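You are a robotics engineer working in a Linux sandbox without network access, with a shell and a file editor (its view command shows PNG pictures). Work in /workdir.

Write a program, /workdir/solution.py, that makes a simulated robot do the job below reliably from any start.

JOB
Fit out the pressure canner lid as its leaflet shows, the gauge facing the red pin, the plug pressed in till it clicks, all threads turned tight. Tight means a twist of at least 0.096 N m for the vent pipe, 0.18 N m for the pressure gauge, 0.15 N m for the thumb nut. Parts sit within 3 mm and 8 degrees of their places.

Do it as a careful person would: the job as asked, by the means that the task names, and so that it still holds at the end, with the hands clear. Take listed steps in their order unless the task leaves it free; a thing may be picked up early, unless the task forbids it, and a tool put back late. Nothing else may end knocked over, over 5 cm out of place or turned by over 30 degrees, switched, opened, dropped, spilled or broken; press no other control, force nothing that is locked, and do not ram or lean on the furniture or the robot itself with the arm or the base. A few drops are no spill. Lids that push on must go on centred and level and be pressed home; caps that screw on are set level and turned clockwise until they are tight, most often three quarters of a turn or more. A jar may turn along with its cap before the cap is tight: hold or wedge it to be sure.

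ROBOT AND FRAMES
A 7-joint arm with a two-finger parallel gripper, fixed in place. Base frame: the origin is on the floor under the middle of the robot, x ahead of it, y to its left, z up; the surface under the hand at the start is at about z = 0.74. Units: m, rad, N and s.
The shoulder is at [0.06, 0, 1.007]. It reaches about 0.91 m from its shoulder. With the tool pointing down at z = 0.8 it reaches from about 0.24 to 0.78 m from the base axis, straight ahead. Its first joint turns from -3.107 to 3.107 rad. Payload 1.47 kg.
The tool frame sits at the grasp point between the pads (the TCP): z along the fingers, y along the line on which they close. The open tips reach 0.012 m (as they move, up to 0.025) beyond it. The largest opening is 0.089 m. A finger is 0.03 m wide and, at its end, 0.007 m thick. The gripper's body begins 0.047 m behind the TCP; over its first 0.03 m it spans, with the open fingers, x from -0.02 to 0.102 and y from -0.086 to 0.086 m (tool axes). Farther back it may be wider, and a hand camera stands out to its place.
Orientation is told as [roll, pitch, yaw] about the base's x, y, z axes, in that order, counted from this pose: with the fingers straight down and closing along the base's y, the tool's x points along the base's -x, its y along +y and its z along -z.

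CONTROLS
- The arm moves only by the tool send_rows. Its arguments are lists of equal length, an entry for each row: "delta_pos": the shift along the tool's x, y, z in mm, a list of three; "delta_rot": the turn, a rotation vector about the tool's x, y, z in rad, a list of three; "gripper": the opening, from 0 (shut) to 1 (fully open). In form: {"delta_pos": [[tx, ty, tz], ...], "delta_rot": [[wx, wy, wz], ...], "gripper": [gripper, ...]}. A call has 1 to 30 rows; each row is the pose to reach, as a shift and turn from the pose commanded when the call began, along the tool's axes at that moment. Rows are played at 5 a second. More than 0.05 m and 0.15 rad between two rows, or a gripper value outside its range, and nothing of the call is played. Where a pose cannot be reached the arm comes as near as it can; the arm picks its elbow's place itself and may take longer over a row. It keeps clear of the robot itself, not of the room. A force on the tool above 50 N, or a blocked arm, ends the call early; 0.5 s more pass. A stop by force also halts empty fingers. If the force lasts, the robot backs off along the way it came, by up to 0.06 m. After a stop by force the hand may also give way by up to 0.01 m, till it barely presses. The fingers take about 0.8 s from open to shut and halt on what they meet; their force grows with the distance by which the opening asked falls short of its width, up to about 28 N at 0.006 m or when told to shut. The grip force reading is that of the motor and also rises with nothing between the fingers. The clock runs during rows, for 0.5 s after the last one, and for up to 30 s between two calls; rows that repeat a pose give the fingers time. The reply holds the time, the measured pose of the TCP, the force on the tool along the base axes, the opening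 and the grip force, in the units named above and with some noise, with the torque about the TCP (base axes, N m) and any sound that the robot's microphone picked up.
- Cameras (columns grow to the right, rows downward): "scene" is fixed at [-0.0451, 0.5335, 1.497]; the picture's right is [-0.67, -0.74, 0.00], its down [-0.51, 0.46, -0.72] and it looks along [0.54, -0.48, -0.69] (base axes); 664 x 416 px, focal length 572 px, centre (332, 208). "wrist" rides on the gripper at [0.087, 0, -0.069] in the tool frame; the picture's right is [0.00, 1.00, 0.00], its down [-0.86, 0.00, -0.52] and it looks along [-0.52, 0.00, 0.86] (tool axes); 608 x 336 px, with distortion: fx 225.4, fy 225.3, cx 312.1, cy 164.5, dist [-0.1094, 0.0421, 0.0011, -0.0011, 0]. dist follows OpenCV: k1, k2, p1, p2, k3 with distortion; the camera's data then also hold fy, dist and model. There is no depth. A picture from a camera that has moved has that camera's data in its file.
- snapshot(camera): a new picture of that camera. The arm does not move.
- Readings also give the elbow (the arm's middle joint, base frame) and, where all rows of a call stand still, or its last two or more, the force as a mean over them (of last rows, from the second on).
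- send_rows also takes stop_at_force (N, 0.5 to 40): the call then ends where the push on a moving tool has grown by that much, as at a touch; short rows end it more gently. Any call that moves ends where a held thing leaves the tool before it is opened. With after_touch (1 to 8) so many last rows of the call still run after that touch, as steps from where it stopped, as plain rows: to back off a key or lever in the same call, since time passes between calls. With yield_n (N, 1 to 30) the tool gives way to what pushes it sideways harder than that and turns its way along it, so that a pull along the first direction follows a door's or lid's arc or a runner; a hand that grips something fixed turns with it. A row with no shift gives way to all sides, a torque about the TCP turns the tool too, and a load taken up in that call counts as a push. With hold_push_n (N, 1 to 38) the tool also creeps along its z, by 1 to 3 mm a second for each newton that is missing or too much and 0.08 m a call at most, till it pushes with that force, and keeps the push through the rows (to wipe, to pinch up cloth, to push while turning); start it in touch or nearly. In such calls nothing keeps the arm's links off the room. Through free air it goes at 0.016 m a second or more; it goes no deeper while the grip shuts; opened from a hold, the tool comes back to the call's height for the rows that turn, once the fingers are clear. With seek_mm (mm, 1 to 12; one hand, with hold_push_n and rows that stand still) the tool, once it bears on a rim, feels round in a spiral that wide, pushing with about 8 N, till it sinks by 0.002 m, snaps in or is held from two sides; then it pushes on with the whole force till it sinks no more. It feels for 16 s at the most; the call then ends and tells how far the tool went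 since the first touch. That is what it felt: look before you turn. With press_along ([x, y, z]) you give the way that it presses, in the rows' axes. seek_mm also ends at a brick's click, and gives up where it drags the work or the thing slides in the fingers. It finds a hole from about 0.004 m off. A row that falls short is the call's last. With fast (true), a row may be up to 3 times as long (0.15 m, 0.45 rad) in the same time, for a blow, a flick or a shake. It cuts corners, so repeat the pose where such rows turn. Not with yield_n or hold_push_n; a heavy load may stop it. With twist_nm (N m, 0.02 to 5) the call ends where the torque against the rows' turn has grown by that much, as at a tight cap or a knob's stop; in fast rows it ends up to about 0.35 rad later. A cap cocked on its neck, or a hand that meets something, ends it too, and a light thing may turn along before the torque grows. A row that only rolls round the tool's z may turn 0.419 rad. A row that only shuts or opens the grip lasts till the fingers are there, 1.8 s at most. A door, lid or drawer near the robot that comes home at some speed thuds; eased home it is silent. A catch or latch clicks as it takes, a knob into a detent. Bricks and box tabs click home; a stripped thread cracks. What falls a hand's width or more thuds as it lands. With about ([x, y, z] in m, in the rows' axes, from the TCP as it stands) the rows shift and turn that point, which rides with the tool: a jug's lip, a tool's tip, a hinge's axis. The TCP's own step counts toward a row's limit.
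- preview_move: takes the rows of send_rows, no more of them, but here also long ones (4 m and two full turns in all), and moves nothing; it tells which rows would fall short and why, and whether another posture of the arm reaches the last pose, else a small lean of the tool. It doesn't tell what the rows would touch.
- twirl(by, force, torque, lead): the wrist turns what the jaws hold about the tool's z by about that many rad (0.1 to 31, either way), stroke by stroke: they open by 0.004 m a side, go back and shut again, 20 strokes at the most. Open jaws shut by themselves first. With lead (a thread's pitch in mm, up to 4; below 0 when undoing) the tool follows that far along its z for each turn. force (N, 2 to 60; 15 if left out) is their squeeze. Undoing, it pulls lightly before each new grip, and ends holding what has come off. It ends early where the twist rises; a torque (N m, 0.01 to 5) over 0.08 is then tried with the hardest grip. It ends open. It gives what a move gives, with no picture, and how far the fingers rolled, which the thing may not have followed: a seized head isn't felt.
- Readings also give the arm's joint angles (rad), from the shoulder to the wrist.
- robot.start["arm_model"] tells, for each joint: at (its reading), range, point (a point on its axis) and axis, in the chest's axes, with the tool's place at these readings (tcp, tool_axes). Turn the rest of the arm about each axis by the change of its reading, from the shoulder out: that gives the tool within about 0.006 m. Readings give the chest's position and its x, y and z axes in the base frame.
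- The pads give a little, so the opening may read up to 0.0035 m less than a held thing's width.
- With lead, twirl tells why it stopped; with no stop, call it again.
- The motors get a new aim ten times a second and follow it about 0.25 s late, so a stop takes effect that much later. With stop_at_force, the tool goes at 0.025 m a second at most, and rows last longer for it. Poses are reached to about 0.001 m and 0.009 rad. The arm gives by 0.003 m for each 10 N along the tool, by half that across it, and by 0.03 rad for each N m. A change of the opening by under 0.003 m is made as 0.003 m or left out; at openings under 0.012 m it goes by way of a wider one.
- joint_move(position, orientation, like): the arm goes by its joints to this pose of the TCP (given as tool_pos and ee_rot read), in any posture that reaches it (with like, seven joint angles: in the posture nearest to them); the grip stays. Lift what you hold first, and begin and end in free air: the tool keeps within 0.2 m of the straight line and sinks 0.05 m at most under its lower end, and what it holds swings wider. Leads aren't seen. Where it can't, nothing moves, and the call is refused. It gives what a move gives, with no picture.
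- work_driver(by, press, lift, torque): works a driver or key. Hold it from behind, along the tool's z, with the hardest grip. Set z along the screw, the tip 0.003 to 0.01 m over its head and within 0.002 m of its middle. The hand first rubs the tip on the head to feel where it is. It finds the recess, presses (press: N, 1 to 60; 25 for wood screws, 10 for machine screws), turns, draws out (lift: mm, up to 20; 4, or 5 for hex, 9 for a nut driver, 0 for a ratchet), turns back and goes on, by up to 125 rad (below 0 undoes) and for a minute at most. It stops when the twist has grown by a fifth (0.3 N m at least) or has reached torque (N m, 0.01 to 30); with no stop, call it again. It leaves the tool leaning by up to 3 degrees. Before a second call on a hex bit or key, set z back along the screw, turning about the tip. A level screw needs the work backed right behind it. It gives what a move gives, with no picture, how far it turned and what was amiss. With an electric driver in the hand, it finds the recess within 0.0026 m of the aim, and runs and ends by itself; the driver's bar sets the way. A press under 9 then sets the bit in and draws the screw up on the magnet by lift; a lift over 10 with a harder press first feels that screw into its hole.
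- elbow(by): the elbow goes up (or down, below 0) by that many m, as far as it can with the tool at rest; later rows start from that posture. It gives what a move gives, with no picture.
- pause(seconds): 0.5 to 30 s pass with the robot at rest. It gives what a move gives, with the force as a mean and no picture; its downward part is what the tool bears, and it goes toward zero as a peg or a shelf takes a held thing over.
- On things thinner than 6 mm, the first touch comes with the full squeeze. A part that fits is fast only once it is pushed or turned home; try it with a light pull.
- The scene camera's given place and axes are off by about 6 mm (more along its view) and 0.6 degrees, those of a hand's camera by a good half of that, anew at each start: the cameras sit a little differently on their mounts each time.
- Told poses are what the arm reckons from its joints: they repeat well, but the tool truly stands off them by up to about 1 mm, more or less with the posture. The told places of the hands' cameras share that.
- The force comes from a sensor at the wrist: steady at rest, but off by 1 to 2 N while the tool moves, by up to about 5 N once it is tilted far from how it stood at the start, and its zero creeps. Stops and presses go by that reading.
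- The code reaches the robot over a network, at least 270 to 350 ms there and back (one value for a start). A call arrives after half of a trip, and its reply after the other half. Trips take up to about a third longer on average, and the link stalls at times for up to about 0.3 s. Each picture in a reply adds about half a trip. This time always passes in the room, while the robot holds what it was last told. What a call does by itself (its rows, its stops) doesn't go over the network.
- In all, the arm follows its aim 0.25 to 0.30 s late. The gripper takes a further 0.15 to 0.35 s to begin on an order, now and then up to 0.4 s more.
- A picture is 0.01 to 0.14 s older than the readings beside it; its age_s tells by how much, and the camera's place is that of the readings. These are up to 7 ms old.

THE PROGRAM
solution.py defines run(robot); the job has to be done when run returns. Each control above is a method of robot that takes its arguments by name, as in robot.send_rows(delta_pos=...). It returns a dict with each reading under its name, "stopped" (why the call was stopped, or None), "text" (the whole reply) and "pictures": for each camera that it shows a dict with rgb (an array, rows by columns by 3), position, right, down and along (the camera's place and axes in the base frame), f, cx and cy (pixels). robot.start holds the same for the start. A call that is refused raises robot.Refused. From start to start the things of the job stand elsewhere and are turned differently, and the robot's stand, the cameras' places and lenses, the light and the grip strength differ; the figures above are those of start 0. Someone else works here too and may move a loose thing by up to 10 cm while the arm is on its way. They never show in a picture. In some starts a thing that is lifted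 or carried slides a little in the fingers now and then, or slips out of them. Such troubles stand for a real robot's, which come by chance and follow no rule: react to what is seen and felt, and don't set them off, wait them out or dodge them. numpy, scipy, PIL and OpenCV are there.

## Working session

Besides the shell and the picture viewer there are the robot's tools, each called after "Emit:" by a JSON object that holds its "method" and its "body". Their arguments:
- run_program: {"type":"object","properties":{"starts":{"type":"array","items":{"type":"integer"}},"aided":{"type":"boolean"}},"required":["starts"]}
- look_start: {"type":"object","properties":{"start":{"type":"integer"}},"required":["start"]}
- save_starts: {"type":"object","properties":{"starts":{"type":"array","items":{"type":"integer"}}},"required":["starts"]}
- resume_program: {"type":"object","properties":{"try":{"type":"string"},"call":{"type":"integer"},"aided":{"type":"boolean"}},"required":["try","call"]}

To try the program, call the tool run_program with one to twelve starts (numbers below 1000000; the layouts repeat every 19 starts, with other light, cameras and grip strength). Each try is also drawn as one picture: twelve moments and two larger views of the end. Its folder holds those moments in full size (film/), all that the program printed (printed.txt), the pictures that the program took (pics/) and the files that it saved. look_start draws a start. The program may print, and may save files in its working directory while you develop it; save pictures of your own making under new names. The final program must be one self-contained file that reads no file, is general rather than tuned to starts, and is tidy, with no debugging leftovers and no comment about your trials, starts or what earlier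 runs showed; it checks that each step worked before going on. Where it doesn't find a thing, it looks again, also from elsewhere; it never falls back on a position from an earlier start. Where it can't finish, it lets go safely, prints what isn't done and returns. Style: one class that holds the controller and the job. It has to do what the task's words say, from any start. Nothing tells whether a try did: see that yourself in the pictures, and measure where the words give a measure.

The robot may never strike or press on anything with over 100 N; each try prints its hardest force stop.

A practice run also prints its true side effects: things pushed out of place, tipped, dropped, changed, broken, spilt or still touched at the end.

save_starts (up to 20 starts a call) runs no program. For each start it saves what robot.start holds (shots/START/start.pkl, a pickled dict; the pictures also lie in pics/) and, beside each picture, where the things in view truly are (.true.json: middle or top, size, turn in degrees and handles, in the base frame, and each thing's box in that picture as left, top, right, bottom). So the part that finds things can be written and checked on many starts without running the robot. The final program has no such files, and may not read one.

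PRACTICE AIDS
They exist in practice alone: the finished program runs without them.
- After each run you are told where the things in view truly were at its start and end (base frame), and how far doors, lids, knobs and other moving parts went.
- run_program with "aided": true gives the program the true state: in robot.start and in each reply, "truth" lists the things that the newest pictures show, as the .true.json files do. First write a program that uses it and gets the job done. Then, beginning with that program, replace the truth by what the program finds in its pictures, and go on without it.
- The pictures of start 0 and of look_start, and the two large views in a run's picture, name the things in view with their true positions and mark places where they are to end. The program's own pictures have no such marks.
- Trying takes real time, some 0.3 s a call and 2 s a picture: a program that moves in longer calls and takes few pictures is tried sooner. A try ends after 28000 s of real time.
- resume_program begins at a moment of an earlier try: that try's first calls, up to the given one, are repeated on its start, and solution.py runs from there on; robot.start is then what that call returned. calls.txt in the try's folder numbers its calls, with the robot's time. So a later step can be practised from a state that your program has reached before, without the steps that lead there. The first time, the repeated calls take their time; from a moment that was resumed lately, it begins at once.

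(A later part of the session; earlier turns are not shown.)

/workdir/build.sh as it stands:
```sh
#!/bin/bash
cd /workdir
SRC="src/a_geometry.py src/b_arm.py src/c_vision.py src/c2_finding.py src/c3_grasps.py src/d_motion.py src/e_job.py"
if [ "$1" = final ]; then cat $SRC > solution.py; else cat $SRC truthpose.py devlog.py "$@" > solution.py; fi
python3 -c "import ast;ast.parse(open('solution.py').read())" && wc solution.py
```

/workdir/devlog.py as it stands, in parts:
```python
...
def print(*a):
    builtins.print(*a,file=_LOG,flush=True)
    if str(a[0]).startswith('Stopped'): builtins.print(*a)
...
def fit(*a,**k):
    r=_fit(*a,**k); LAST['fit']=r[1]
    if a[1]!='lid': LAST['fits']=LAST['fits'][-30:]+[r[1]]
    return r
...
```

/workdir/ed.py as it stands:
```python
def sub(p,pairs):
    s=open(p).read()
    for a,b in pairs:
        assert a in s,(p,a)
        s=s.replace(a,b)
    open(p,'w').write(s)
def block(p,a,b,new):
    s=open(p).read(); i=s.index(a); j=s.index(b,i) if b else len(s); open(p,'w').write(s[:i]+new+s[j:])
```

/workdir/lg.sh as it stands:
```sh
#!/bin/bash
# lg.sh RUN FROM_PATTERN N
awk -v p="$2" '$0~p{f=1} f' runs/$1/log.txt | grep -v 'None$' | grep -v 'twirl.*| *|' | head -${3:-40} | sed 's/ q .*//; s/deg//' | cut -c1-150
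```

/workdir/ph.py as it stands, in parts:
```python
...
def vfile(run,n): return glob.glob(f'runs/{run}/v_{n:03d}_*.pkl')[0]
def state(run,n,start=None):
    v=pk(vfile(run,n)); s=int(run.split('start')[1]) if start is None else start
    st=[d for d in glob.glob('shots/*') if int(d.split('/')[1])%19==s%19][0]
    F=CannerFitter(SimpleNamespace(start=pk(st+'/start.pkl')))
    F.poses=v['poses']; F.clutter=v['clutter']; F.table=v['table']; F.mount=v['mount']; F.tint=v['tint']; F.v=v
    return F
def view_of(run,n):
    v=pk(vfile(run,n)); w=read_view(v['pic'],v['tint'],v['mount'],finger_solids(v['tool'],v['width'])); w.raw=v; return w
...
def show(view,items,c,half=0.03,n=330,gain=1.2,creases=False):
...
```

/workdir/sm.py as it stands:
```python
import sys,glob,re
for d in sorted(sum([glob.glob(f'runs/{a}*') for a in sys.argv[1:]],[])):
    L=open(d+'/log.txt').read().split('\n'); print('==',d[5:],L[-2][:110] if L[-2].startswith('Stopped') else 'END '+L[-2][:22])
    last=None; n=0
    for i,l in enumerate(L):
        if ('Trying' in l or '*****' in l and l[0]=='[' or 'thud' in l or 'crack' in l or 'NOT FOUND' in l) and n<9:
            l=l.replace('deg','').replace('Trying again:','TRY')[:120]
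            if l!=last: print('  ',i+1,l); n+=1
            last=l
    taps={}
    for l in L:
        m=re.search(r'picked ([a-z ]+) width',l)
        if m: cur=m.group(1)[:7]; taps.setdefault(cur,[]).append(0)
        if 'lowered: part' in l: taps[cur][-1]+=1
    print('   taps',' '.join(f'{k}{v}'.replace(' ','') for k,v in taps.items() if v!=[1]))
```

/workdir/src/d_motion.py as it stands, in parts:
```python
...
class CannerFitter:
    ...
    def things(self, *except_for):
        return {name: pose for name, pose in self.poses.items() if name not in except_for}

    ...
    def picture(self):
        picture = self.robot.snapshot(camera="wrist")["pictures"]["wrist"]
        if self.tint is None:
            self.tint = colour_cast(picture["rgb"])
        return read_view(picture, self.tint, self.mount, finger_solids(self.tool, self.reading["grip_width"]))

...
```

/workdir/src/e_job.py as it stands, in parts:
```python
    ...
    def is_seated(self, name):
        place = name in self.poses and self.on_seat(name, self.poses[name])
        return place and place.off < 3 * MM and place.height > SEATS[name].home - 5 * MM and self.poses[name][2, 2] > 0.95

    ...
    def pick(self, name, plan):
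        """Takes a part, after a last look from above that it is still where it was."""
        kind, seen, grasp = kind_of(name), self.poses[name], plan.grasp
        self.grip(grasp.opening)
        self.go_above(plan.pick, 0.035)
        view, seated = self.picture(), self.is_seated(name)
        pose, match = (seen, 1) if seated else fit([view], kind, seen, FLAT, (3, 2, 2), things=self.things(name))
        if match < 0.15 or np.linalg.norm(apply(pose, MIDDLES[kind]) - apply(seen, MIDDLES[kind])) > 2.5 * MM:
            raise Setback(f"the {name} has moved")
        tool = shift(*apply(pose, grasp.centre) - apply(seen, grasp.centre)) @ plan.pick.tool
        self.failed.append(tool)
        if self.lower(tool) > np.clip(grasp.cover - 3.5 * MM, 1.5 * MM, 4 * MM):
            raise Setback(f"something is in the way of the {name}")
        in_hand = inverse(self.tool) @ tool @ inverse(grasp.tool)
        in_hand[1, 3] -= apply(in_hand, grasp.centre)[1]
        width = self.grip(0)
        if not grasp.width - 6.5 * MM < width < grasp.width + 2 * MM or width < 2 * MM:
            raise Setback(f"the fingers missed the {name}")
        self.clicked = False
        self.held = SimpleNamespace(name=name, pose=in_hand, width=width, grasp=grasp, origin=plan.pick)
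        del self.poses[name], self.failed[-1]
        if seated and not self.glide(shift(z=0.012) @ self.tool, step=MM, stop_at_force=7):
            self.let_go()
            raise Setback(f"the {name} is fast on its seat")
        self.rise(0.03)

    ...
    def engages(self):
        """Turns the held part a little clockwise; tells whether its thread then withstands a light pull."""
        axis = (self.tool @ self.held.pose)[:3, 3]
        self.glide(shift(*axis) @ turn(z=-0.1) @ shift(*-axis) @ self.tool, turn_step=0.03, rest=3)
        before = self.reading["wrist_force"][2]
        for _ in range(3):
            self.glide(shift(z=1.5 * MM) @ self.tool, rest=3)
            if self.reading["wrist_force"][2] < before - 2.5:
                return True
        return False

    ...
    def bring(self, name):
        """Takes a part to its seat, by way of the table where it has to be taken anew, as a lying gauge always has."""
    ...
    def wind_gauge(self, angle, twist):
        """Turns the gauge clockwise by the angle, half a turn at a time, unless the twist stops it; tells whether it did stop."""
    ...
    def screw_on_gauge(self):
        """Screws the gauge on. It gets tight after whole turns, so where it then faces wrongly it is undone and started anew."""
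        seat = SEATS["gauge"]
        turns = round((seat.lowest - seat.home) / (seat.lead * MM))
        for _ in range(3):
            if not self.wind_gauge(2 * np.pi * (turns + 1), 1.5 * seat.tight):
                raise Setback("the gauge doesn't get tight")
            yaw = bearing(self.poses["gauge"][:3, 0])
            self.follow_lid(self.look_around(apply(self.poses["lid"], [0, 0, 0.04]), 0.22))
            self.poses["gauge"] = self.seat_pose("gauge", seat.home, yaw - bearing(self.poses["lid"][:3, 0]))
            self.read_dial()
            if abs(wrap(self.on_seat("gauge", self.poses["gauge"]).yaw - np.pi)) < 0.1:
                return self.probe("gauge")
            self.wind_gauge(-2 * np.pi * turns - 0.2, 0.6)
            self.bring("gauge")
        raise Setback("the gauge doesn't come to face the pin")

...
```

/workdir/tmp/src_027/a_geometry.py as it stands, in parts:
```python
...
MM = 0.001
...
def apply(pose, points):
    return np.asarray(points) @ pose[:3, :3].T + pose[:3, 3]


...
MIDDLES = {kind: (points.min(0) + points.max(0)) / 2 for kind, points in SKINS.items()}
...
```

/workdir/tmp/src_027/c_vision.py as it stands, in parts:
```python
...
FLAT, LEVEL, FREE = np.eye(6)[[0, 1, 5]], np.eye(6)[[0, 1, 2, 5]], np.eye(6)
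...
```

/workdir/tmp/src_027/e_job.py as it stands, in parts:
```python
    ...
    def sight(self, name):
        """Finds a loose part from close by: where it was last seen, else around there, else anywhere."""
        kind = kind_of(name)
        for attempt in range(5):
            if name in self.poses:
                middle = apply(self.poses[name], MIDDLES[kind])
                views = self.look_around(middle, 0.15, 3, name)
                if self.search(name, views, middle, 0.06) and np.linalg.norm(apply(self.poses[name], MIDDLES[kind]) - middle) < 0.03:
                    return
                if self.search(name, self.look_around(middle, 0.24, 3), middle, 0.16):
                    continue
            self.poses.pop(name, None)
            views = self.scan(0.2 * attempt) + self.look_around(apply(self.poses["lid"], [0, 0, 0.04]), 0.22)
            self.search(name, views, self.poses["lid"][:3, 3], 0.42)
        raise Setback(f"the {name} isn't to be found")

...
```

```bash
cd /workdir; ./lg.sh 029_start102 "^" 60
```

```text
[9 t=1430 p3] search gauge 0.06 3 match 0.46 at 105.6 -262.1 10.2 tilt 90 err 0.4 -1.4 -0.1 0
[9 t=1430 p3] plan gauge 90>90 4.9s cost 1.22 way (8, 0) at -4.0 -0.0 -6.0 pick 0 c0.26 place 0 c0.00
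[17 t=1458 p4] picked gauge width 51.2 match 0.51
[22 t=1471 p4]    lowered: part at -147.8 85.6 10.5 F -0.2 -0.6 0.1 
[34 t=1490 p7] search gauge 0.06 3 match 0.56 at -150.2 119.2 10.5 tilt 90 err 0.3 -0.1 0.2 0
[34 t=1490 p7] plan gauge 90>0 5.5s cost 2.67 way (2, 140) at 12.0 0.0 -6.0 pick -40 c0.00 place 50 c0.00
[43 t=1517 p8] picked gauge width 52.0 match 0.46
[48 t=1530 p8]    lowered: part at -150.3 239.3 0.2 F -0.3 -0.3 -0.5 
[61 t=1551 p11] search gauge 0.06 3 match 0.38 at -148.9 242.0 34.5 tilt 0 err -0.3 -0.1 -0.3 0
   print 0.0447
[67 t=1566 p13] plan gauge 0>0 0.1s cost 0.16 way (1, 0) at 0.0 0.0 -6.0 pick 0 c0.00 place 0 c0.00
Trying again: the gauge has moved.
[83 t=1594 p17] search gauge 0.06 3 match 0.37 at -148.4 242.3 34.5 tilt 0 err -0.2 0.5 -0.3 0
   print 0.0434
[89 t=1610 p19] plan gauge 0>0 0.1s cost 0.16 way (1, 0) at 0.0 0.0 -6.0 pick 0 c0.00 place 0 c0.00
[97 t=1625 p20] picked gauge width 20.0 match 0.30
[101 t=1632 p21] hold gauge shift -0.0 0.1 -0.0 at 66.1 -0.2 103.6 tilt 1 err 0.6 -0.1 -0.7 1
[101 t=1632 p21]    lid 1 match 0.56 -0.2 1.4 0.0 0.12
[108 t=1648 p21]    lowered: part at 66.2 0.2 53.5 F 0.1 0.0 -0.4 aim 5: 1.05
[109 t=1649 p21]    lowered: part at 66.2 0.2 53.5 F 0.0 0.1 -0.1 
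[111 t=1653 p21]    engages True 1 F 0.7 0.9 -5.1
[119 t=1668 p22]    lowered short by 0.8
   [158] t=1832 send_rows z 111.3 w 20.0 F -3.1 -2.8 -0.3 M [0.08, 0.14, -0.14] | stopped in row 26: the torque grew by the amount asked; the  |  
[160 t=1836 p22] wound (25.132741228718345, 0.27) True yaw -179.7
[168 t=1848 p24]    lid 2 match 0.56 0.4 -0.9 0.3 -0.06
   print 0.0412
[180 t=1871 p27]    lowered short by 4.9
[181 t=1872 p27] probe gauge 0.9
[181 t=1872 p27] DONE gauge at 66.0 -0.0 84.4 tilt 0 err 0.4 -1.1 1.4 0 yaw -179.6 true yaw -179
```

```bash
cd /workdir; cat > tmp/i4.py <<'E'
from ph import *
ims=[]
for run,n in (('029_start102',13),('029_start102',19),('027_start100',84),('029_start102',11),('029_start102',12),('029_start102',24),('029_start102',25),('029_start102',26)):
    v=view_of(run,n); F=state(run,n); p=F.poses['gauge']
    q,m=fit([v],'gauge',p,FLAT,(3,2,2),things=F.things('gauge')); print(run,n,vfile(run,n)[-16:],'%.2f'%m,(apply(q,MIDDLES['gauge'])-apply(p,MIDDLES['gauge']))*1000)
    ims.append(show(v,[('gauge',p)],apply(p,MIDDLES['gauge']),0.05,330))
cv2.imwrite('tmp/b.png',np.vstack([np.hstack(ims[:4]),np.hstack(ims[4:8])]))
E
OMP_NUM_THREADS=1 PYTHONPATH=$PYTHONPATH:. python3 tmp/i4.py
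```

```text
029_start102 13 3_pick_gauge.pkl 0.40 [1.796 1.806 0.   ]
029_start102 19 9_pick_gauge.pkl 0.30 [1.411 0.231 0.   ]
027_start100 84 4_pick_gauge.pkl 0.40 [ 0.953 -0.055  0.   ]
029_start102 11 _sight_gauge.pkl 0.53 [0.801 0.077 0.   ]
029_start102 12 _sight_gauge.pkl 0.58 [-0.139 -0.49   0.   ]
029_start102 24 4_wind_gauge.pkl 0.13 [1.018 1.253 0.   ]
029_start102 25 5_wind_gauge.pkl 0.37 [-0.628 -0.746  0.   ]
029_start102 26 /v_026_probe.pkl 0.08 [-0.421 -0.424  0.   ]
```

View /workdir/tmp/b.png

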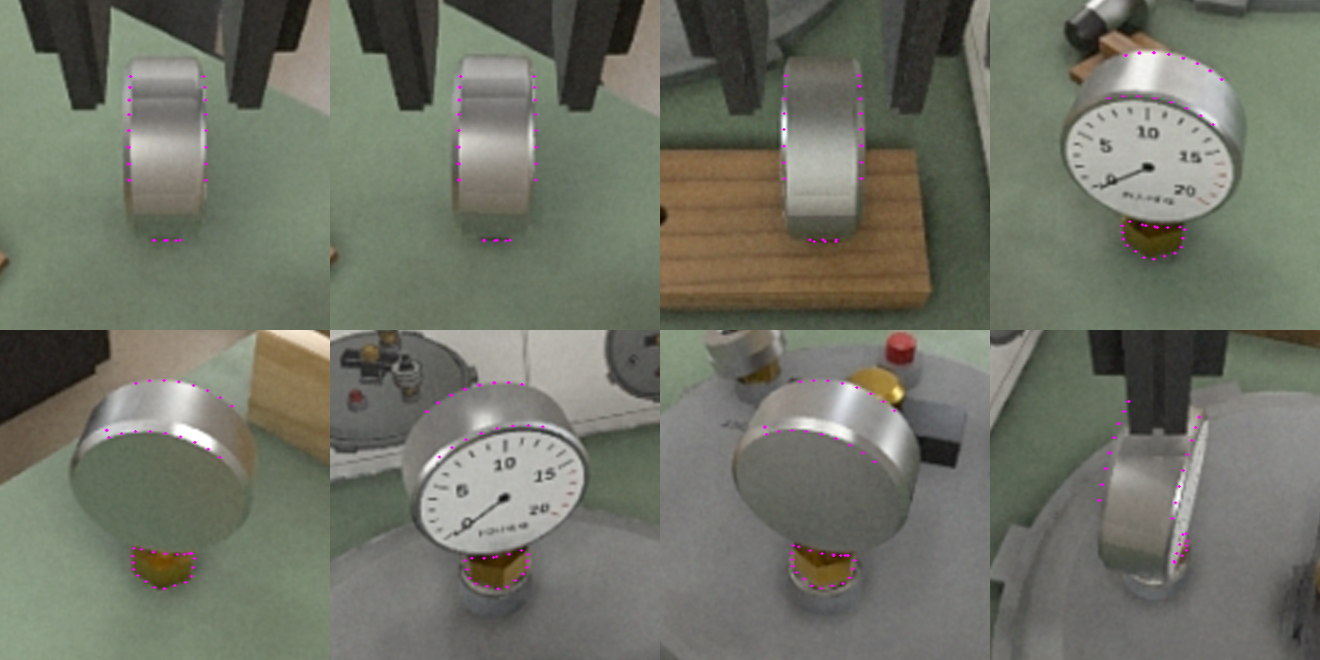

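```bash
cd /workdir; cat > tmp/ed2.py <<'E'
from ed import *
P='src/e_job.py'
sub(P,[
('''        view, seated = self.picture(), self.is_seated(name)
        pose, match = (seen, 1) if seated else fit([view], kind, seen, FLAT, (3, 2, 2), things=self.things(name))
''','''        view, seated, leeway = self.picture(), self.is_seated(name), (0.3 * MM, 0.02) if name == "gauge" else (3 * MM, 0.1)
        pose, match = (seen, 1) if seated else fit([view], kind, seen, FLAT, (3, 2, 2), leeway, things=self.things(name))
'''),
('''        for _ in range(3):
            if not self.wind_gauge(2''','''        for attempt in range(5):
            if not self.wind_gauge(2'''),
('''            self.wind_gauge(-2 * np.pi * turns - 0.2, 0.6)
            self.bring("gauge")
''','''            if attempt % 2:
                self.wind_gauge(-2 * np.pi * turns - 0.2, 0.6)
                self.bring("gauge")
'''),
('''so where it then faces wrongly it is undone and started anew."""''','''so one that twice proves to face wrongly is started anew."""'''),
])
E
PYTHONPATH=$PYTHONPATH:. python3 tmp/ed2.py; ./build.sh
```

```text
 1595 10243 88056 solution.py
```

Emit:
{"method": "run_program", "body": {"starts": [119,120,121,122,123,124], "aided": true}}

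```text
start 119: the program ran to its end; ended at 1492 s after 584 calls; force stops 0; side effects: none; picture: runs/030_start119/film.png
truly, at the start (base frame, m): lid handle middle [0.323, 0.565, 0.756], turned 43.0 degrees; lock pin middle [0.673, 0.345, 0.751], turned 18.0 degrees; regulator weight middle [0.191, 0.52, 0.76], turned 152.0 degrees; weight ring middle [0.102, 0.485, 0.744], turned -26.0 degrees; weight ring middle [0.285, 0.632, 0.744], turned 34.0 degrees; gauge washer middle [0.154, 0.425, 0.756], turned -65.0 degrees; thumb nut middle [0.149, 0.559, 0.746], turned 75.0 degrees; safety plug middle [0.478, 0.298, 0.749], turned 125.0 degrees; vent pipe middle [0.629, 0.269, 0.75], turned 74.0 degrees; pressure gauge middle [0.583, 0.315, 0.792], turned -45.0 degrees; fittings board middle [0.527, 0.258, 0.753], turned -45.0 degrees; pressure canner lid middle [0.371, 0.385, 0.776], turned -45.0 degrees
truly, at the end (base frame, m): lid handle middle [0.368, 0.387, 0.79], turned -44.0 degrees; lock pin middle [0.319, 0.338, 0.786], turned 94.0 degrees; regulator weight middle [0.388, 0.315, 0.82], turned 94.0 degrees; weight ring middle [0.388, 0.315, 0.82], turned -57.0 degrees; weight ring middle [0.388, 0.316, 0.811], turned 61.0 degrees; gauge washer middle [0.414, 0.435, 0.787], turned -131.0 degrees; thumb nut middle [0.368, 0.388, 0.812], turned -172.0 degrees; safety plug middle [0.295, 0.408, 0.787], turned 16.0 degrees; vent pipe middle [0.388, 0.314, 0.801], turned -116.0 degrees; pressure gauge middle [0.415, 0.434, 0.823], turned -44.0 degrees; canner lid leaflet middle [0.54, 0.554, 0.883], turned -45.0 degrees; pressure canner lid middle [0.368, 0.388, 0.776], turned -45.0 degrees; fittings board middle [0.527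, 0.258, 0.753], turned -45.0 degrees; washer rest middle [0.154, 0.425, 0.747], turned -65.0 degrees; short rail middle [0.16, 0.641, 0.762], turned -45.0 degrees; short rail middle [0.225, 0.706, 0.762], turned -45.0 degrees

start 120: the program ran to its end; ended at 812 s after 325 calls; force stops 0; side effects: none; picture: runs/030_start120/film.png
truly, at the start (base frame, m): lid handle middle [0.597, 0.345, 0.756], turned -10.0 degrees; lock pin middle [0.313, -0.039, 0.751], turned -79.0 degrees; regulator weight middle [0.472, 0.261, 0.76], turned 3.0 degrees; weight ring middle [0.534, 0.253, 0.744], turned -172.0 degrees; weight ring middle [0.486, 0.333, 0.744], turned -85.0 degrees; gauge washer middle [0.373, 0.273, 0.756], turned -62.0 degrees; thumb nut middle [0.336, 0.345, 0.746], turned 48.0 degrees; safety plug middle [0.604, -0.128, 0.749], turned -32.0 degrees; vent pipe middle [0.487, -0.081, 0.75], turned -103.0 degrees; pressure gauge middle [0.311, -0.115, 0.76], turned -133.0 degrees; pressure canner lid middle [0.485, 0.06, 0.776], turned -90.0 degrees; fittings board middle [0.449, -0.131, 0.753], turned -83.0 degrees; canner lid leaflet middle [0.724, 0.06, 0.883], turned -90.0 degrees; washer rest middle [0.373, 0.273, 0.747], turned -62.0 degrees
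truly, at the end (base frame, m): lid handle middle [0.484, 0.059, 0.79], turned -89.0 degrees; lock pin middle [0.414, 0.058, 0.786], turned -43.0 degrees; regulator weight middle [0.472, 0.261, 0.76], turned 3.0 degrees; weight ring middle [0.534, 0.253, 0.744], turned -172.0 degrees; weight ring middle [0.486, 0.333, 0.744], turned -85.0 degrees; gauge washer middle [0.373, 0.273, 0.756], turned -62.0 degrees; thumb nut middle [0.484, 0.059, 0.812], turned -132.0 degrees; safety plug middle [0.445, 0.125, 0.787], turned -3.0 degrees; vent pipe middle [0.49, -0.08, 0.748], turned -112.0 degrees; pressure gauge middle [0.311, -0.115, 0.76], turned -133.0 degrees; fittings board middle [0.449, -0.134, 0.753], turned -84.0 degrees; pressure canner lid middle [0.484, 0.059, 0.776], turned -89.0 degrees; canner lid leaflet middle [0.724, 0.06, 0.883], turned -90.0 degrees; washer rest middle [0.373, 0.273, 0.747], turned -62.0 degrees
Stopped, as the vent pipe couldn't be fitted. Not done: vent pipe, regulator, first ring, second ring, washer, gauge.

start 121: the program ran to its end; ended at 1892 s after 854 calls; force stops 1, the hardest at 50 N; side effects: none; picture: runs/030_start121/film.png
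truly, at the start (base frame, m): lid handle middle [0.272, 0.694, 0.756], turned 48.0 degrees; lock pin middle [0.462, 0.323, 0.751], turned 108.0 degrees; regulator weight middle [0.114, 0.573, 0.76], turned -6.0 degrees; weight ring middle [0.139, 0.468, 0.744], turned 80.0 degrees; weight ring middle [0.218, 0.61, 0.744], turned 83.0 degrees; gauge washer middle [0.185, 0.532, 0.756], turned -50.0 degrees; thumb nut middle [0.198, 0.686, 0.746], turned 177.0 degrees; safety plug middle [0.586, 0.316, 0.749], turned -56.0 degrees; vent pipe middle [0.396, 0.219, 0.75], turned -33.0 degrees; pressure gauge middle [0.627, 0.337, 0.75], turned 179.0 degrees; long rail middle [0.064, 0.615, 0.762], turned -45.0 degrees; long rail middle [0.032, 0.647, 0.762], turned -45.0 degrees; washer rest middle [0.185, 0.532, 0.747], turned -50.0 degrees; short rail middle [0.16, 0.712, 0.762], turned -45.0 degrees; long rail middle [0.16, 0.776, 0.762], turned -45.0 degrees; towel holder middle [-0.025, 0.824, 0.749], turned -45.0 degrees
truly, at the end (base frame, m): lid handle middle [0.371, 0.456, 0.79], turned -48.0 degrees; lock pin middle [0.322, 0.407, 0.786], turned 122.0 degrees; regulator weight middle [0.391, 0.383, 0.82], turned -66.0 degrees; weight ring middle [0.391, 0.384, 0.811], turned 64.0 degrees; weight ring middle [0.391, 0.384, 0.82], turned 68.0 degrees; gauge washer middle [0.387, 0.49, 0.776], turned 25.0 degrees; thumb nut middle [0.371, 0.456, 0.812], turned -178.0 degrees; safety plug middle [0.297, 0.476, 0.787], turned -56.0 degrees; pressure gauge middle [0.627, 0.337, 0.75], turned 179.0 degrees; fittings board middle [0.527, 0.329, 0.753], turned -45.0 degrees; canner lid leaflet middle [0.54, 0.625, 0.883], turned -45.0 degrees; pressure canner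 lid middle [0.371, 0.456, 0.776], turned -45.0 degrees
Stopped, as the washer couldn't be fitted. Not done: washer, gauge.

start 122: the program ran to its end; ended at 905 s after 358 calls; force stops 0; side effects: none; picture: runs/030_start122/film.png
truly, at the start (base frame, m): lid handle middle [0.319, 0.591, 0.756], turned -63.0 degrees; lock pin middle [0.624, 0.347, 0.751], turned -172.0 degrees; regulator weight middle [0.149, 0.438, 0.76], turned 87.0 degrees; weight ring middle [0.222, 0.531, 0.744], turned 138.0 degrees; weight ring middle [0.408, 0.596, 0.744], turned -171.0 degrees; gauge washer middle [0.228, 0.414, 0.756], turned -46.0 degrees; thumb nut middle [0.302, 0.53, 0.746], turned 166.0 degrees; safety plug middle [0.368, 0.199, 0.749], turned 0.0 degrees; vent pipe middle [0.553, 0.13, 0.75], turned 112.0 degrees; pressure gauge middle [0.539, 0.194, 0.768], turned -20.0 degrees; pressure canner lid middle [0.442, 0.385, 0.776], turned -45.0 degrees; fittings board middle [0.613, 0.238, 0.753], turned -48.0 degrees; washer rest middle [0.228, 0.414, 0.747], turned -46.0 degrees; canner lid leaflet middle [0.611, 0.554, 0.883], turned -45.0 degrees
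truly, at the end (base frame, m): lid handle middle [0.441, 0.383, 0.79], turned -44.0 degrees; lock pin middle [0.393, 0.335, 0.786], turned -168.0 degrees; regulator weight middle [0.149, 0.438, 0.76], turned 87.0 degrees; weight ring middle [0.222, 0.531, 0.744], turned 138.0 degrees; weight ring middle [0.408, 0.596, 0.744], turned -171.0 degrees; gauge washer middle [0.228, 0.414, 0.756], turned -46.0 degrees; thumb nut middle [0.442, 0.384, 0.812], turned -106.0 degrees; safety plug middle [0.368, 0.403, 0.787], turned 45.0 degrees; vent pipe middle [0.553, 0.13, 0.75], turned 112.0 degrees; pressure gauge middle [0.539, 0.194, 0.768], turned -20.0 degrees; fittings board middle [0.613, 0.238, 0.753], turned -48.0 degrees; pressure canner lid middle [0.442, 0.384, 0.776], turned -45.0 degrees; canner lid leaflet middle [0.611, 0.554, 0.883], turned -45.0 degrees
Stopped, as the vent pipe couldn't be fitted. Not done: vent pipe, regulator, first ring, second ring, washer, gauge.

start 123: the program ran to its end; ended at 1536 s after 572 calls; force stops 0; side effects: none; picture: runs/030_start123/film.png
truly, at the start (base frame, m): lid handle middle [0.201, 0.697, 0.756], turned -145.0 degrees; lock pin middle [0.39, 0.25, 0.751], turned -153.0 degrees; regulator weight middle [0.274, 0.771, 0.76], turned 151.0 degrees; weight ring middle [0.214, 0.632, 0.744], turned -37.0 degrees; weight ring middle [0.277, 0.652, 0.744], turned -54.0 degrees; gauge washer middle [0.08, 0.447, 0.756], turned -52.0 degrees; thumb nut middle [0.116, 0.607, 0.746], turned -47.0 degrees; safety plug middle [0.287, 0.209, 0.749], turned 33.0 degrees; vent pipe middle [0.255, 0.273, 0.75], turned 138.0 degrees; pressure gauge middle [0.438, 0.233, 0.768], turned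 105.0 degrees; pressure canner lid middle [0.336, 0.421, 0.776], turned -45.0 degrees; washer rest middle [0.08, 0.447, 0.747], turned -52.0 degrees; long rail middle [0.028, 0.58, 0.762], turned -45.0 degrees; canner lid leaflet middle [0.504, 0.59, 0.883], turned -45.0 degrees; short rail middle [0.125, 0.677, 0.762], turned -45.0 degrees; long rail middle [-0.004, 0.612, 0.762], turned -45.0 degrees
truly, at the end (base frame, m): lid handle middle [0.336, 0.422, 0.79], turned 133.0 degrees; lock pin middle [0.285, 0.372, 0.786], turned -122.0 degrees; regulator weight middle [0.355, 0.349, 0.82], turned 83.0 degrees; weight ring middle [0.355, 0.349, 0.811], turned -76.0 degrees; weight ring middle [0.355, 0.348, 0.82], turned -114.0 degrees; thumb nut middle [0.335, 0.422, 0.812], turned -65.0 degrees; safety plug middle [0.262, 0.442, 0.787], turned 33.0 degrees; pressure gauge middle [0.382, 0.468, 0.823], turned -44.0 degrees; canner lid leaflet middle [0.504, 0.59, 0.883], turned -45.0 degrees; pressure canner lid middle [0.335, 0.422, 0.776], turned -45.0 degrees; fittings board middle [0.505, 0.282, 0.753], turned -44.0 degrees; washer rest middle [0.08, 0.447, 0.747], turned -52.0 degrees; short rail middle [0.125, 0.677, 0.762], turned -45.0 degrees; short rail middle [0.189, 0.741, 0.762], turned -45.0 degrees; long rail middle [0.028, 0.58, 0.762], turned -45.0 degrees; long rail middle [0.125, 0.74, 0.762], turned -45.0 degrees

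start 124: the program ran to its end; ended at 1931 s after 731 calls; force stops 0; side effects: none; picture: runs/030_start124/film.png
truly, at the start (base frame, m): lid handle middle [0.278, 0.511, 0.756], turned -141.0 degrees; lock pin middle [0.666, 0.184, 0.751], turned -167.0 degrees; regulator weight middle [0.192, 0.462, 0.76], turned -61.0 degrees; weight ring middle [0.348, 0.502, 0.744], turned 127.0 degrees; weight ring middle [0.39, 0.632, 0.744], turned 179.0 degrees; gauge washer middle [0.203, 0.361, 0.756], turned -15.0 degrees; thumb nut middle [0.35, 0.574, 0.746], turned -149.0 degrees; safety plug middle [0.599, 0.124, 0.749], turned 87.0 degrees; vent pipe middle [0.702, 0.212, 0.75], turned 161.0 degrees; pressure gauge middle [0.494, 0.052, 0.75], turned 79.0 degrees; washer rest middle [0.203, 0.361, 0.747], turned -15.0 degrees; long rail middle [0.134, 0.474, 0.762], turned -45.0 degrees; long rail middle [0.102, 0.506, 0.762], turned -45.0 degrees; pressure canner lid middle [0.442, 0.315, 0.776], turned -45.0 degrees; short rail middle [0.231, 0.571, 0.762], turned -45.0 degrees; long rail middle [0.231, 0.634, 0.762], turned -45.0 degrees
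truly, at the end (base frame, m): lid handle middle [0.445, 0.319, 0.79], turned 135.0 degrees; lock pin middle [0.396, 0.269, 0.786], turned 163.0 degrees; regulator weight middle [0.465, 0.245, 0.82], turned -133.0 degrees; weight ring middle [0.464, 0.245, 0.82], turned 112.0 degrees; weight ring middle [0.465, 0.246, 0.811], turned 46.0 degrees; thumb nut middle [0.445, 0.319, 0.812], turned 21.0 degrees; safety plug middle [0.372, 0.338, 0.787], turned 88.0 degrees; vent pipe middle [0.465, 0.245, 0.801], turned -97.0 degrees; pressure gauge middle [0.492, 0.365, 0.823], turned -43.0 degrees; canner lid leaflet middle [0.611, 0.483, 0.883], turned -45.0 degrees; pressure canner lid middle [0.445, 0.319, 0.776], turned -45.0 degrees; fittings board middle [0.576, 0.176, 0.753], turned -44.0 degrees; washer rest middle [0.203, 0.361, 0.747], turned -15.0 degrees; short rail middle [0.231, 0.571, 0.762], turned -45.0 degrees; short rail middle [0.295, 0.635, 0.762], turned -45.0 degrees; long rail middle [0.134, 0.474, 0.762], turned -45.0 degrees
```

```bash
cd /workdir
python3 sm.py 030; grep -h "DONE gauge" runs/030*/log.txt | cut -c1-140; ./lg.sh 030_start120 "DONE pin" 30; ./lg.sh 030_start122 "DONE pin" 14
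```

```text
== 030_start119 END [583 t=1489 p89] DONE 
   taps nut[2] plug[1,1] ventpi[2] regulat[5] washer[5] gauge[2]
== 030_start120 Stopped, as the vent pipe couldn't be fitted. Not done: vent pipe, regulator, first ring, second ring, washer,
   51 TRY the fingers missed the vent pipe.
   53 TRY there is no way to take the vent pipe.
   taps nut[2]
== 030_start121 Stopped, as the washer couldn't be fitted. Not done: washer, gauge.
   11 [79 t=145 p22] search nut 0.06 3 match 0.37 at 39.1 284.9 3.9 tilt 180 err 0.3 -0.2 -2.7 180 ******
   92 TRY the way is blocked.
   96 TRY the fingers missed the washer.
   105 TRY there is no way to take the washer.
   111 TRY the washer slipped out of the fingers.
   115 [521 t=1300 p98] search washer 0.16 3 match 0.17 NOT FOUND
   116 [551 t=1340 p108] search washer 0.42 10 match 0.19 NOT FOUND
   117 [581 t=1384 p118] search washer 0.42 10 match 0.24 at 178.9 -198.3 5.8 tilt 0 err 251.1 -49.8 -30.8 0 ******
   118 [592 t=1408 p121] search washer 0.06 3 match 0.15 NOT FOUND
   taps nut[1,2] ventpi[2] washer[1,0]
== 030_start122 Stopped, as the vent pipe couldn't be fitted. Not done: vent pipe, regulator, first ring, second ring, washer,
   10 [83 t=156 p22] search nut 0.06 3 match 0.53 at 3.2 201.1 3.9 tilt 180 err 0.7 -0.1 -2.3 180 ******
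   57 TRY the way is blocked.
   taps nut[1,2]
== 030_start123 END [571 t=1534 p92] DONE 
   12 [92 t=182 p22] search nut 0.06 3 match 0.54 at -23.5 286.9 3.8 tilt 180 err 1.4 -0.5 -2.5 180 ******
   taps handle[3] nut[1,2] plug[2] ventpi[4] gauge[1,2]
== 030_start124 END [730 t=1928 p123] DONE
   61 TRY the vent pipe slipped out of the fingers.
   104    [469] t=1288 send_rows z 198.0 w 30.0 F -0.9 -1.6 -0.6 M [0.24, -0.14, 0.03] |  | thud 
   105 TRY the first ring slipped out of the fingers.
   taps nut[2] ventpi[1,4,1,1,2] firstr[0,1] gauge[1,1,2]
[583 t=1489 p89] DONE gauge at 66.0 0.0 83.2 tilt 0 err -0.9 1.6 0.5 0deg yaw -179.6 true yaw -179
[571 t=1534 p92] DONE gauge at 66.0 -0.0 83.7 tilt 0 err 0.8 -0.8 0.9 0deg yaw 179.9 true yaw -179
[730 t=1928 p123] DONE gauge at 66.0 0.0 83.3 tilt 0 err 0.8 0.3 0.3 0deg yaw -179.5 true yaw -178
[206 t=561 p41] DONE pin at -69.9 -0.1 46.0 tilt 0 err 0.6 -0.5 -0.3 0 yaw 74.6 
[215 t=579 p44] search vent pipe 0.06 3 match 0.33 at 1.9 -139.7 10.2 tilt 90 err 0.8 -0.3 -0.1 0
[215 t=579 p44] plan vent pipe 90>90 0.5s cost 4.35 way (1, 90) at -8.0 -0.0 -1.0 pick 0 c1.89 place 0 c0.00
[215 t=579 p44] plan vent pipe 90>90 0.5s cost 4.35 way (1, 90) at -8.0 -0.0 -1.0 pick 0 c1.89 place 0 c0.00
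[215 t=579 p44] plan vent pipe 90>90 1.0s cost 4.29 way (1, -90) at 8.0 -0.0 -1.0 pick -0 c1.89 place 0 c0.00
[215 t=579 p44] plan vent pipe 90>90 1.0s cost 4.29 way (1, -90) at 8.0 -0.0 -1.0 pick -0 c1.89 place 0 c0.00
   [222] t=600 send_rows z 33.8 w 0.0 F -0.3 0.6 3.5 M [-0.17, -0.14, -0.03] | stopped in row 3: the held thing left the tool; the commande |  
Trying again: the fingers missed the vent pipe.
[234 t=622 p48] search vent pipe 0.06 3 match 0.28 at 5.4 -138.7 8.9 tilt 107 err 1.3 -0.3 0.6 3
Trying again: there is no way to take the vent pipe.
[245 t=643 p51] search vent pipe 0.06 3 match 0.30 at 5.3 -138.7 8.5 tilt 107 err 1.3 -0.3 0.2 3
Trying again: there is no way to take the vent pipe.
[256 t=665 p54] search vent pipe 0.06 3 match 0.28 at 5.2 -138.7 8.5 tilt 103 err 1.1 -0.3 0.2 1
Trying again: there is no way to take the vent pipe.
[267 t=687 p57] search vent pipe 0.06 3 match 0.31 at 5.2 -138.9 8.8 tilt 104 err 1.2 -0.4 0.5 0
Trying again: there is no way to take the vent pipe.
[278 t=711 p60] search vent pipe 0.06 3 match 0.30 at 5.2 -139.0 8.7 tilt 107 err 1.1 -0.5 0.3 3
Trying again: there is no way to take the vent pipe.
[289 t=733 p63] search vent pipe 0.06 3 match 0.31 at 5.3 -138.9 8.8 tilt 107 err 1.2 -0.4 0.4 3
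Trying again: there is no way to take the vent pipe.
[300 t=755 p66] search vent pipe 0.06 3 match 0.31 at 5.3 -138.9 9.0 tilt 104 err 1.2 -0.4 0.7 0
Trying again: there is no way to take the vent pipe.
[311 t=781 p69] search vent pipe 0.06 3 match 0.26 at 5.3 -138.6 8.7 tilt 107 err 1.2 -0.2 0.4 3
Trying again: there is no way to take the vent pipe.
[322 t=802 p72] search vent pipe 0.06 3 match 0.29 at 5.4 -138.8 8.8 tilt 107 err 1.3 -0.3 0.5 3
Trying again: there is no way to take the vent pipe.
Stopped, as the vent pipe couldn't be fitted. Not done: vent pipe, regulator, first ring, second ring, washer, gauge.
[228 t=609 p45] DONE pin at -69.3 0.1 46.2 tilt 0 err 0.7 -0.3 0.3 0 yaw -89.1 
[237 t=626 p48] search vent pipe 0.06 3 match 0.37 at -103.5 -257.3 10.0 tilt 90 err 0.3 -0.1 0.1 0
[237 t=626 p48] plan vent pipe 90>0 1.9s cost 7.10 way (1, 50) at 8.0 0.0 -1.0 pick -40 c1.88 place 50 c0.19
[237 t=626 p48] plan vent pipe 90>90 1.3s cost 3.60 way (0, 90) at 12.0 0.0 -6.0 pick 0 c1.95 place 0 c0.00
[237 t=626 p48] plan vent pipe 90>90 1.6s cost 3.60 way (0, 90) at 12.0 0.0 -6.0 pick 0 c1.95 place 0 c0.00
[237 t=626 p48] plan vent pipe 90>90 0.6s cost 4.46 way (1, -90) at 12.0 -0.0 -2.0 pick -0 c1.88 place 0 c0.00
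[237 t=626 p48] plan vent pipe 90>90 0.6s cost 4.46 way (1, -90) at 12.0 -0.0 -2.0 pick -0 c1.88 place 0 c0.00
Trying again: the way is blocked.
[250 t=657 p51] search vent pipe 0.06 3 match 0.36 at -103.6 -257.5 10.0 tilt 90 err 0.4 -0.3 0.1 0
[250 t=657 p51] plan vent pipe 90>0 2.3s cost 7.13 way (1, 50) at 8.0 0.0 -1.0 pick -40 c1.89 place 50 c0.19
[250 t=657 p51] plan vent pipe 90>90 2.4s cost 3.57 way (0, 90) at 12.0 0.0 -6.0 pick 0 c1.93 place 0 c0.00
[250 t=657 p51] plan vent pipe 90>90 1.4s cost 3.57 way (0, 90) at 12.0 0.0 -6.0 pick 0 c1.93 place 0 c0.00
[250 t=657 p51] plan vent pipe 90>90 0.6s cost 4.48 way (1, -90) at 12.0 -0.0 -2.0 pick -0 c1.90 place 0 c0.00
[250 t=657 p51] plan vent pipe 90>90 0.6s cost 4.48 way (1, -90) at 12.0 -0.0 -2.0 pick -0 c1.90 place 0 c0.00
```

```bash
cd /workdir; ./lg.sh 030_start121 "DONE second" 90 | grep -v "plan " | cut -c1-125
```

```text
[383 t=1038 p70] DONE second ring  yaw 15.2 
[394 t=1058 p73] search washer 0.06 3 match 0.44 at -78.0 185.2 17.8 tilt 0 err 0.6 0.1 1.1 0
[402 t=1075 p74] picked washer width 23.9 match 0.70
Trying again: the way is blocked.
[409 t=1090 p74]    lowered: part at -149.7 240.3 2.6 F -0.6 0.1 0.7 
[421 t=1112 p77] search washer 0.06 3 match 0.47 at -150.2 240.7 2.7 tilt 0 err 0.4 0.3 0.5 0
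Trying again: the fingers missed the washer.
[440 t=1149 p81] search washer 0.06 3 match 0.47 at -151.0 240.8 2.7 tilt 0 err -0.3 -0.2 0.5 0
   [447] t=1165 send_rows z 27.4 w 0.0 F -0.3 0.1 0.4 M [-0.01, -0.05, 0.02] | stopped in row 1: the force on the tool passed
Trying again: the fingers missed the washer.
[459 t=1187 p85] search washer 0.06 3 match 0.44 at -151.7 243.4 2.9 tilt 0 err 0.4 0.1 0.7 0
Trying again: the fingers missed the washer.
[478 t=1226 p89] search washer 0.06 3 match 0.44 at -148.4 244.1 2.5 tilt 0 err 0.2 -0.0 0.3 0
Trying again: there is no way to take the washer.
[489 t=1243 p92] search washer 0.06 3 match 0.47 at -148.4 243.8 2.8 tilt 0 err 0.5 -0.2 0.6 0
[497 t=1261 p93] picked washer width 23.6 match 0.62
[501 t=1266 p94] hold washer shift -0.0 0.0 -0.0 at 65.7 1.4 71.1 tilt 0 err 1.2 0.5 1.4 0
   [503] t=1270 send_rows z 84.8 w 0.0 F -0.1 -0.4 0.1 M [0.05, -0.01, 0.01] | stopped in row 8: the held thing left the tool
Trying again: the washer slipped out of the fingers.
[510 t=1282 p95]    lowered short by 1.4
[511 t=1284 p95] probe washer ABSENT
[511 t=1284 p95] inspect washer ABSENT
[521 t=1300 p98] search washer 0.16 3 match 0.17 NOT FOUND
[551 t=1340 p108] search washer 0.42 10 match 0.19 NOT FOUND
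[581 t=1384 p118] search washer 0.42 10 match 0.24 at 178.9 -198.3 5.8 tilt 0 err 251.1 -49.8 -30.8 0 ******
[592 t=1408 p121] search washer 0.06 3 match 0.15 NOT FOUND
[601 t=1420 p124] search washer 0.16 3 match 0.27 at 177.5 11.8 2.0 tilt 0 err 102.6 98.9 -34.7 0 ******
[612 t=1442 p127] search washer 0.06 3 match 0.13 NOT FOUND
[621 t=1455 p130] search washer 0.16 3 match 0.04 NOT FOUND
[651 t=1499 p140] search washer 0.42 10 match 0.17 NOT FOUND
[681 t=1545 p150] search washer 0.42 10 match 0.12 NOT FOUND
[711 t=1590 p160] search washer 0.42 10 match 0.35 at 182.2 16.9 1.6 tilt 0 err 102.5 105.8 -35.0 0 ******
Trying again: the washer isn't to be found.
[724 t=1618 p163] search washer 0.06 3 match 0.11 NOT FOUND
[733 t=1631 p166] search washer 0.16 3 match 0.29 at 196.7 212.0 2.6 tilt 0 err -24.1 255.1 -34.1 0 ******
[742 t=1645 p169] search washer 0.06 3 match 0.20 at 175.3 201.7 3.8 tilt 0 err -32.2 232.7 -32.9 0 ******
Trying again: there is no way to take the washer.
[754 t=1667 p172] search washer 0.06 3 match 0.14 NOT FOUND
[763 t=1682 p175] search washer 0.16 3 match 0.20 at 178.7 57.6 2.9 tilt 0 err 71.4 132.4 -33.8 0 ******
[774 t=1708 p178] search washer 0.06 3 match 0.12 NOT FOUND
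[783 t=1720 p181] search washer 0.16 3 match 0.10 NOT FOUND
[813 t=1761 p191] search washer 0.42 10 match 0.41 at 90.7 -258.2 16.7 tilt 0 err 230.3 -154.3 -20.0 0 ******
[822 t=1781 p194] search washer 0.06 3 match 0.04 NOT FOUND
[831 t=1796 p197] search washer 0.16 3 match 0.31 at 97.3 -247.0 18.3 tilt 0 err 227.1 -141.8 -18.4 0 ******
[840 t=1811 p200] search washer 0.06 3 match 0.24 at 95.2 -250.1 18.2 tilt 0 err 227.8 -145.4 -18.5 0 ******
Trying again: there is no way to take the washer.
[851 t=1857 p203] search washer 0.06 3 match 0.40 at 91.3 -262.0 17.7 tilt 0 err 233.4 -156.6 -19.0 0 ******
Trying again: there is no way to take the washer.
Stopped, as the washer couldn't be fitted. Not done: washer, gauge.
```

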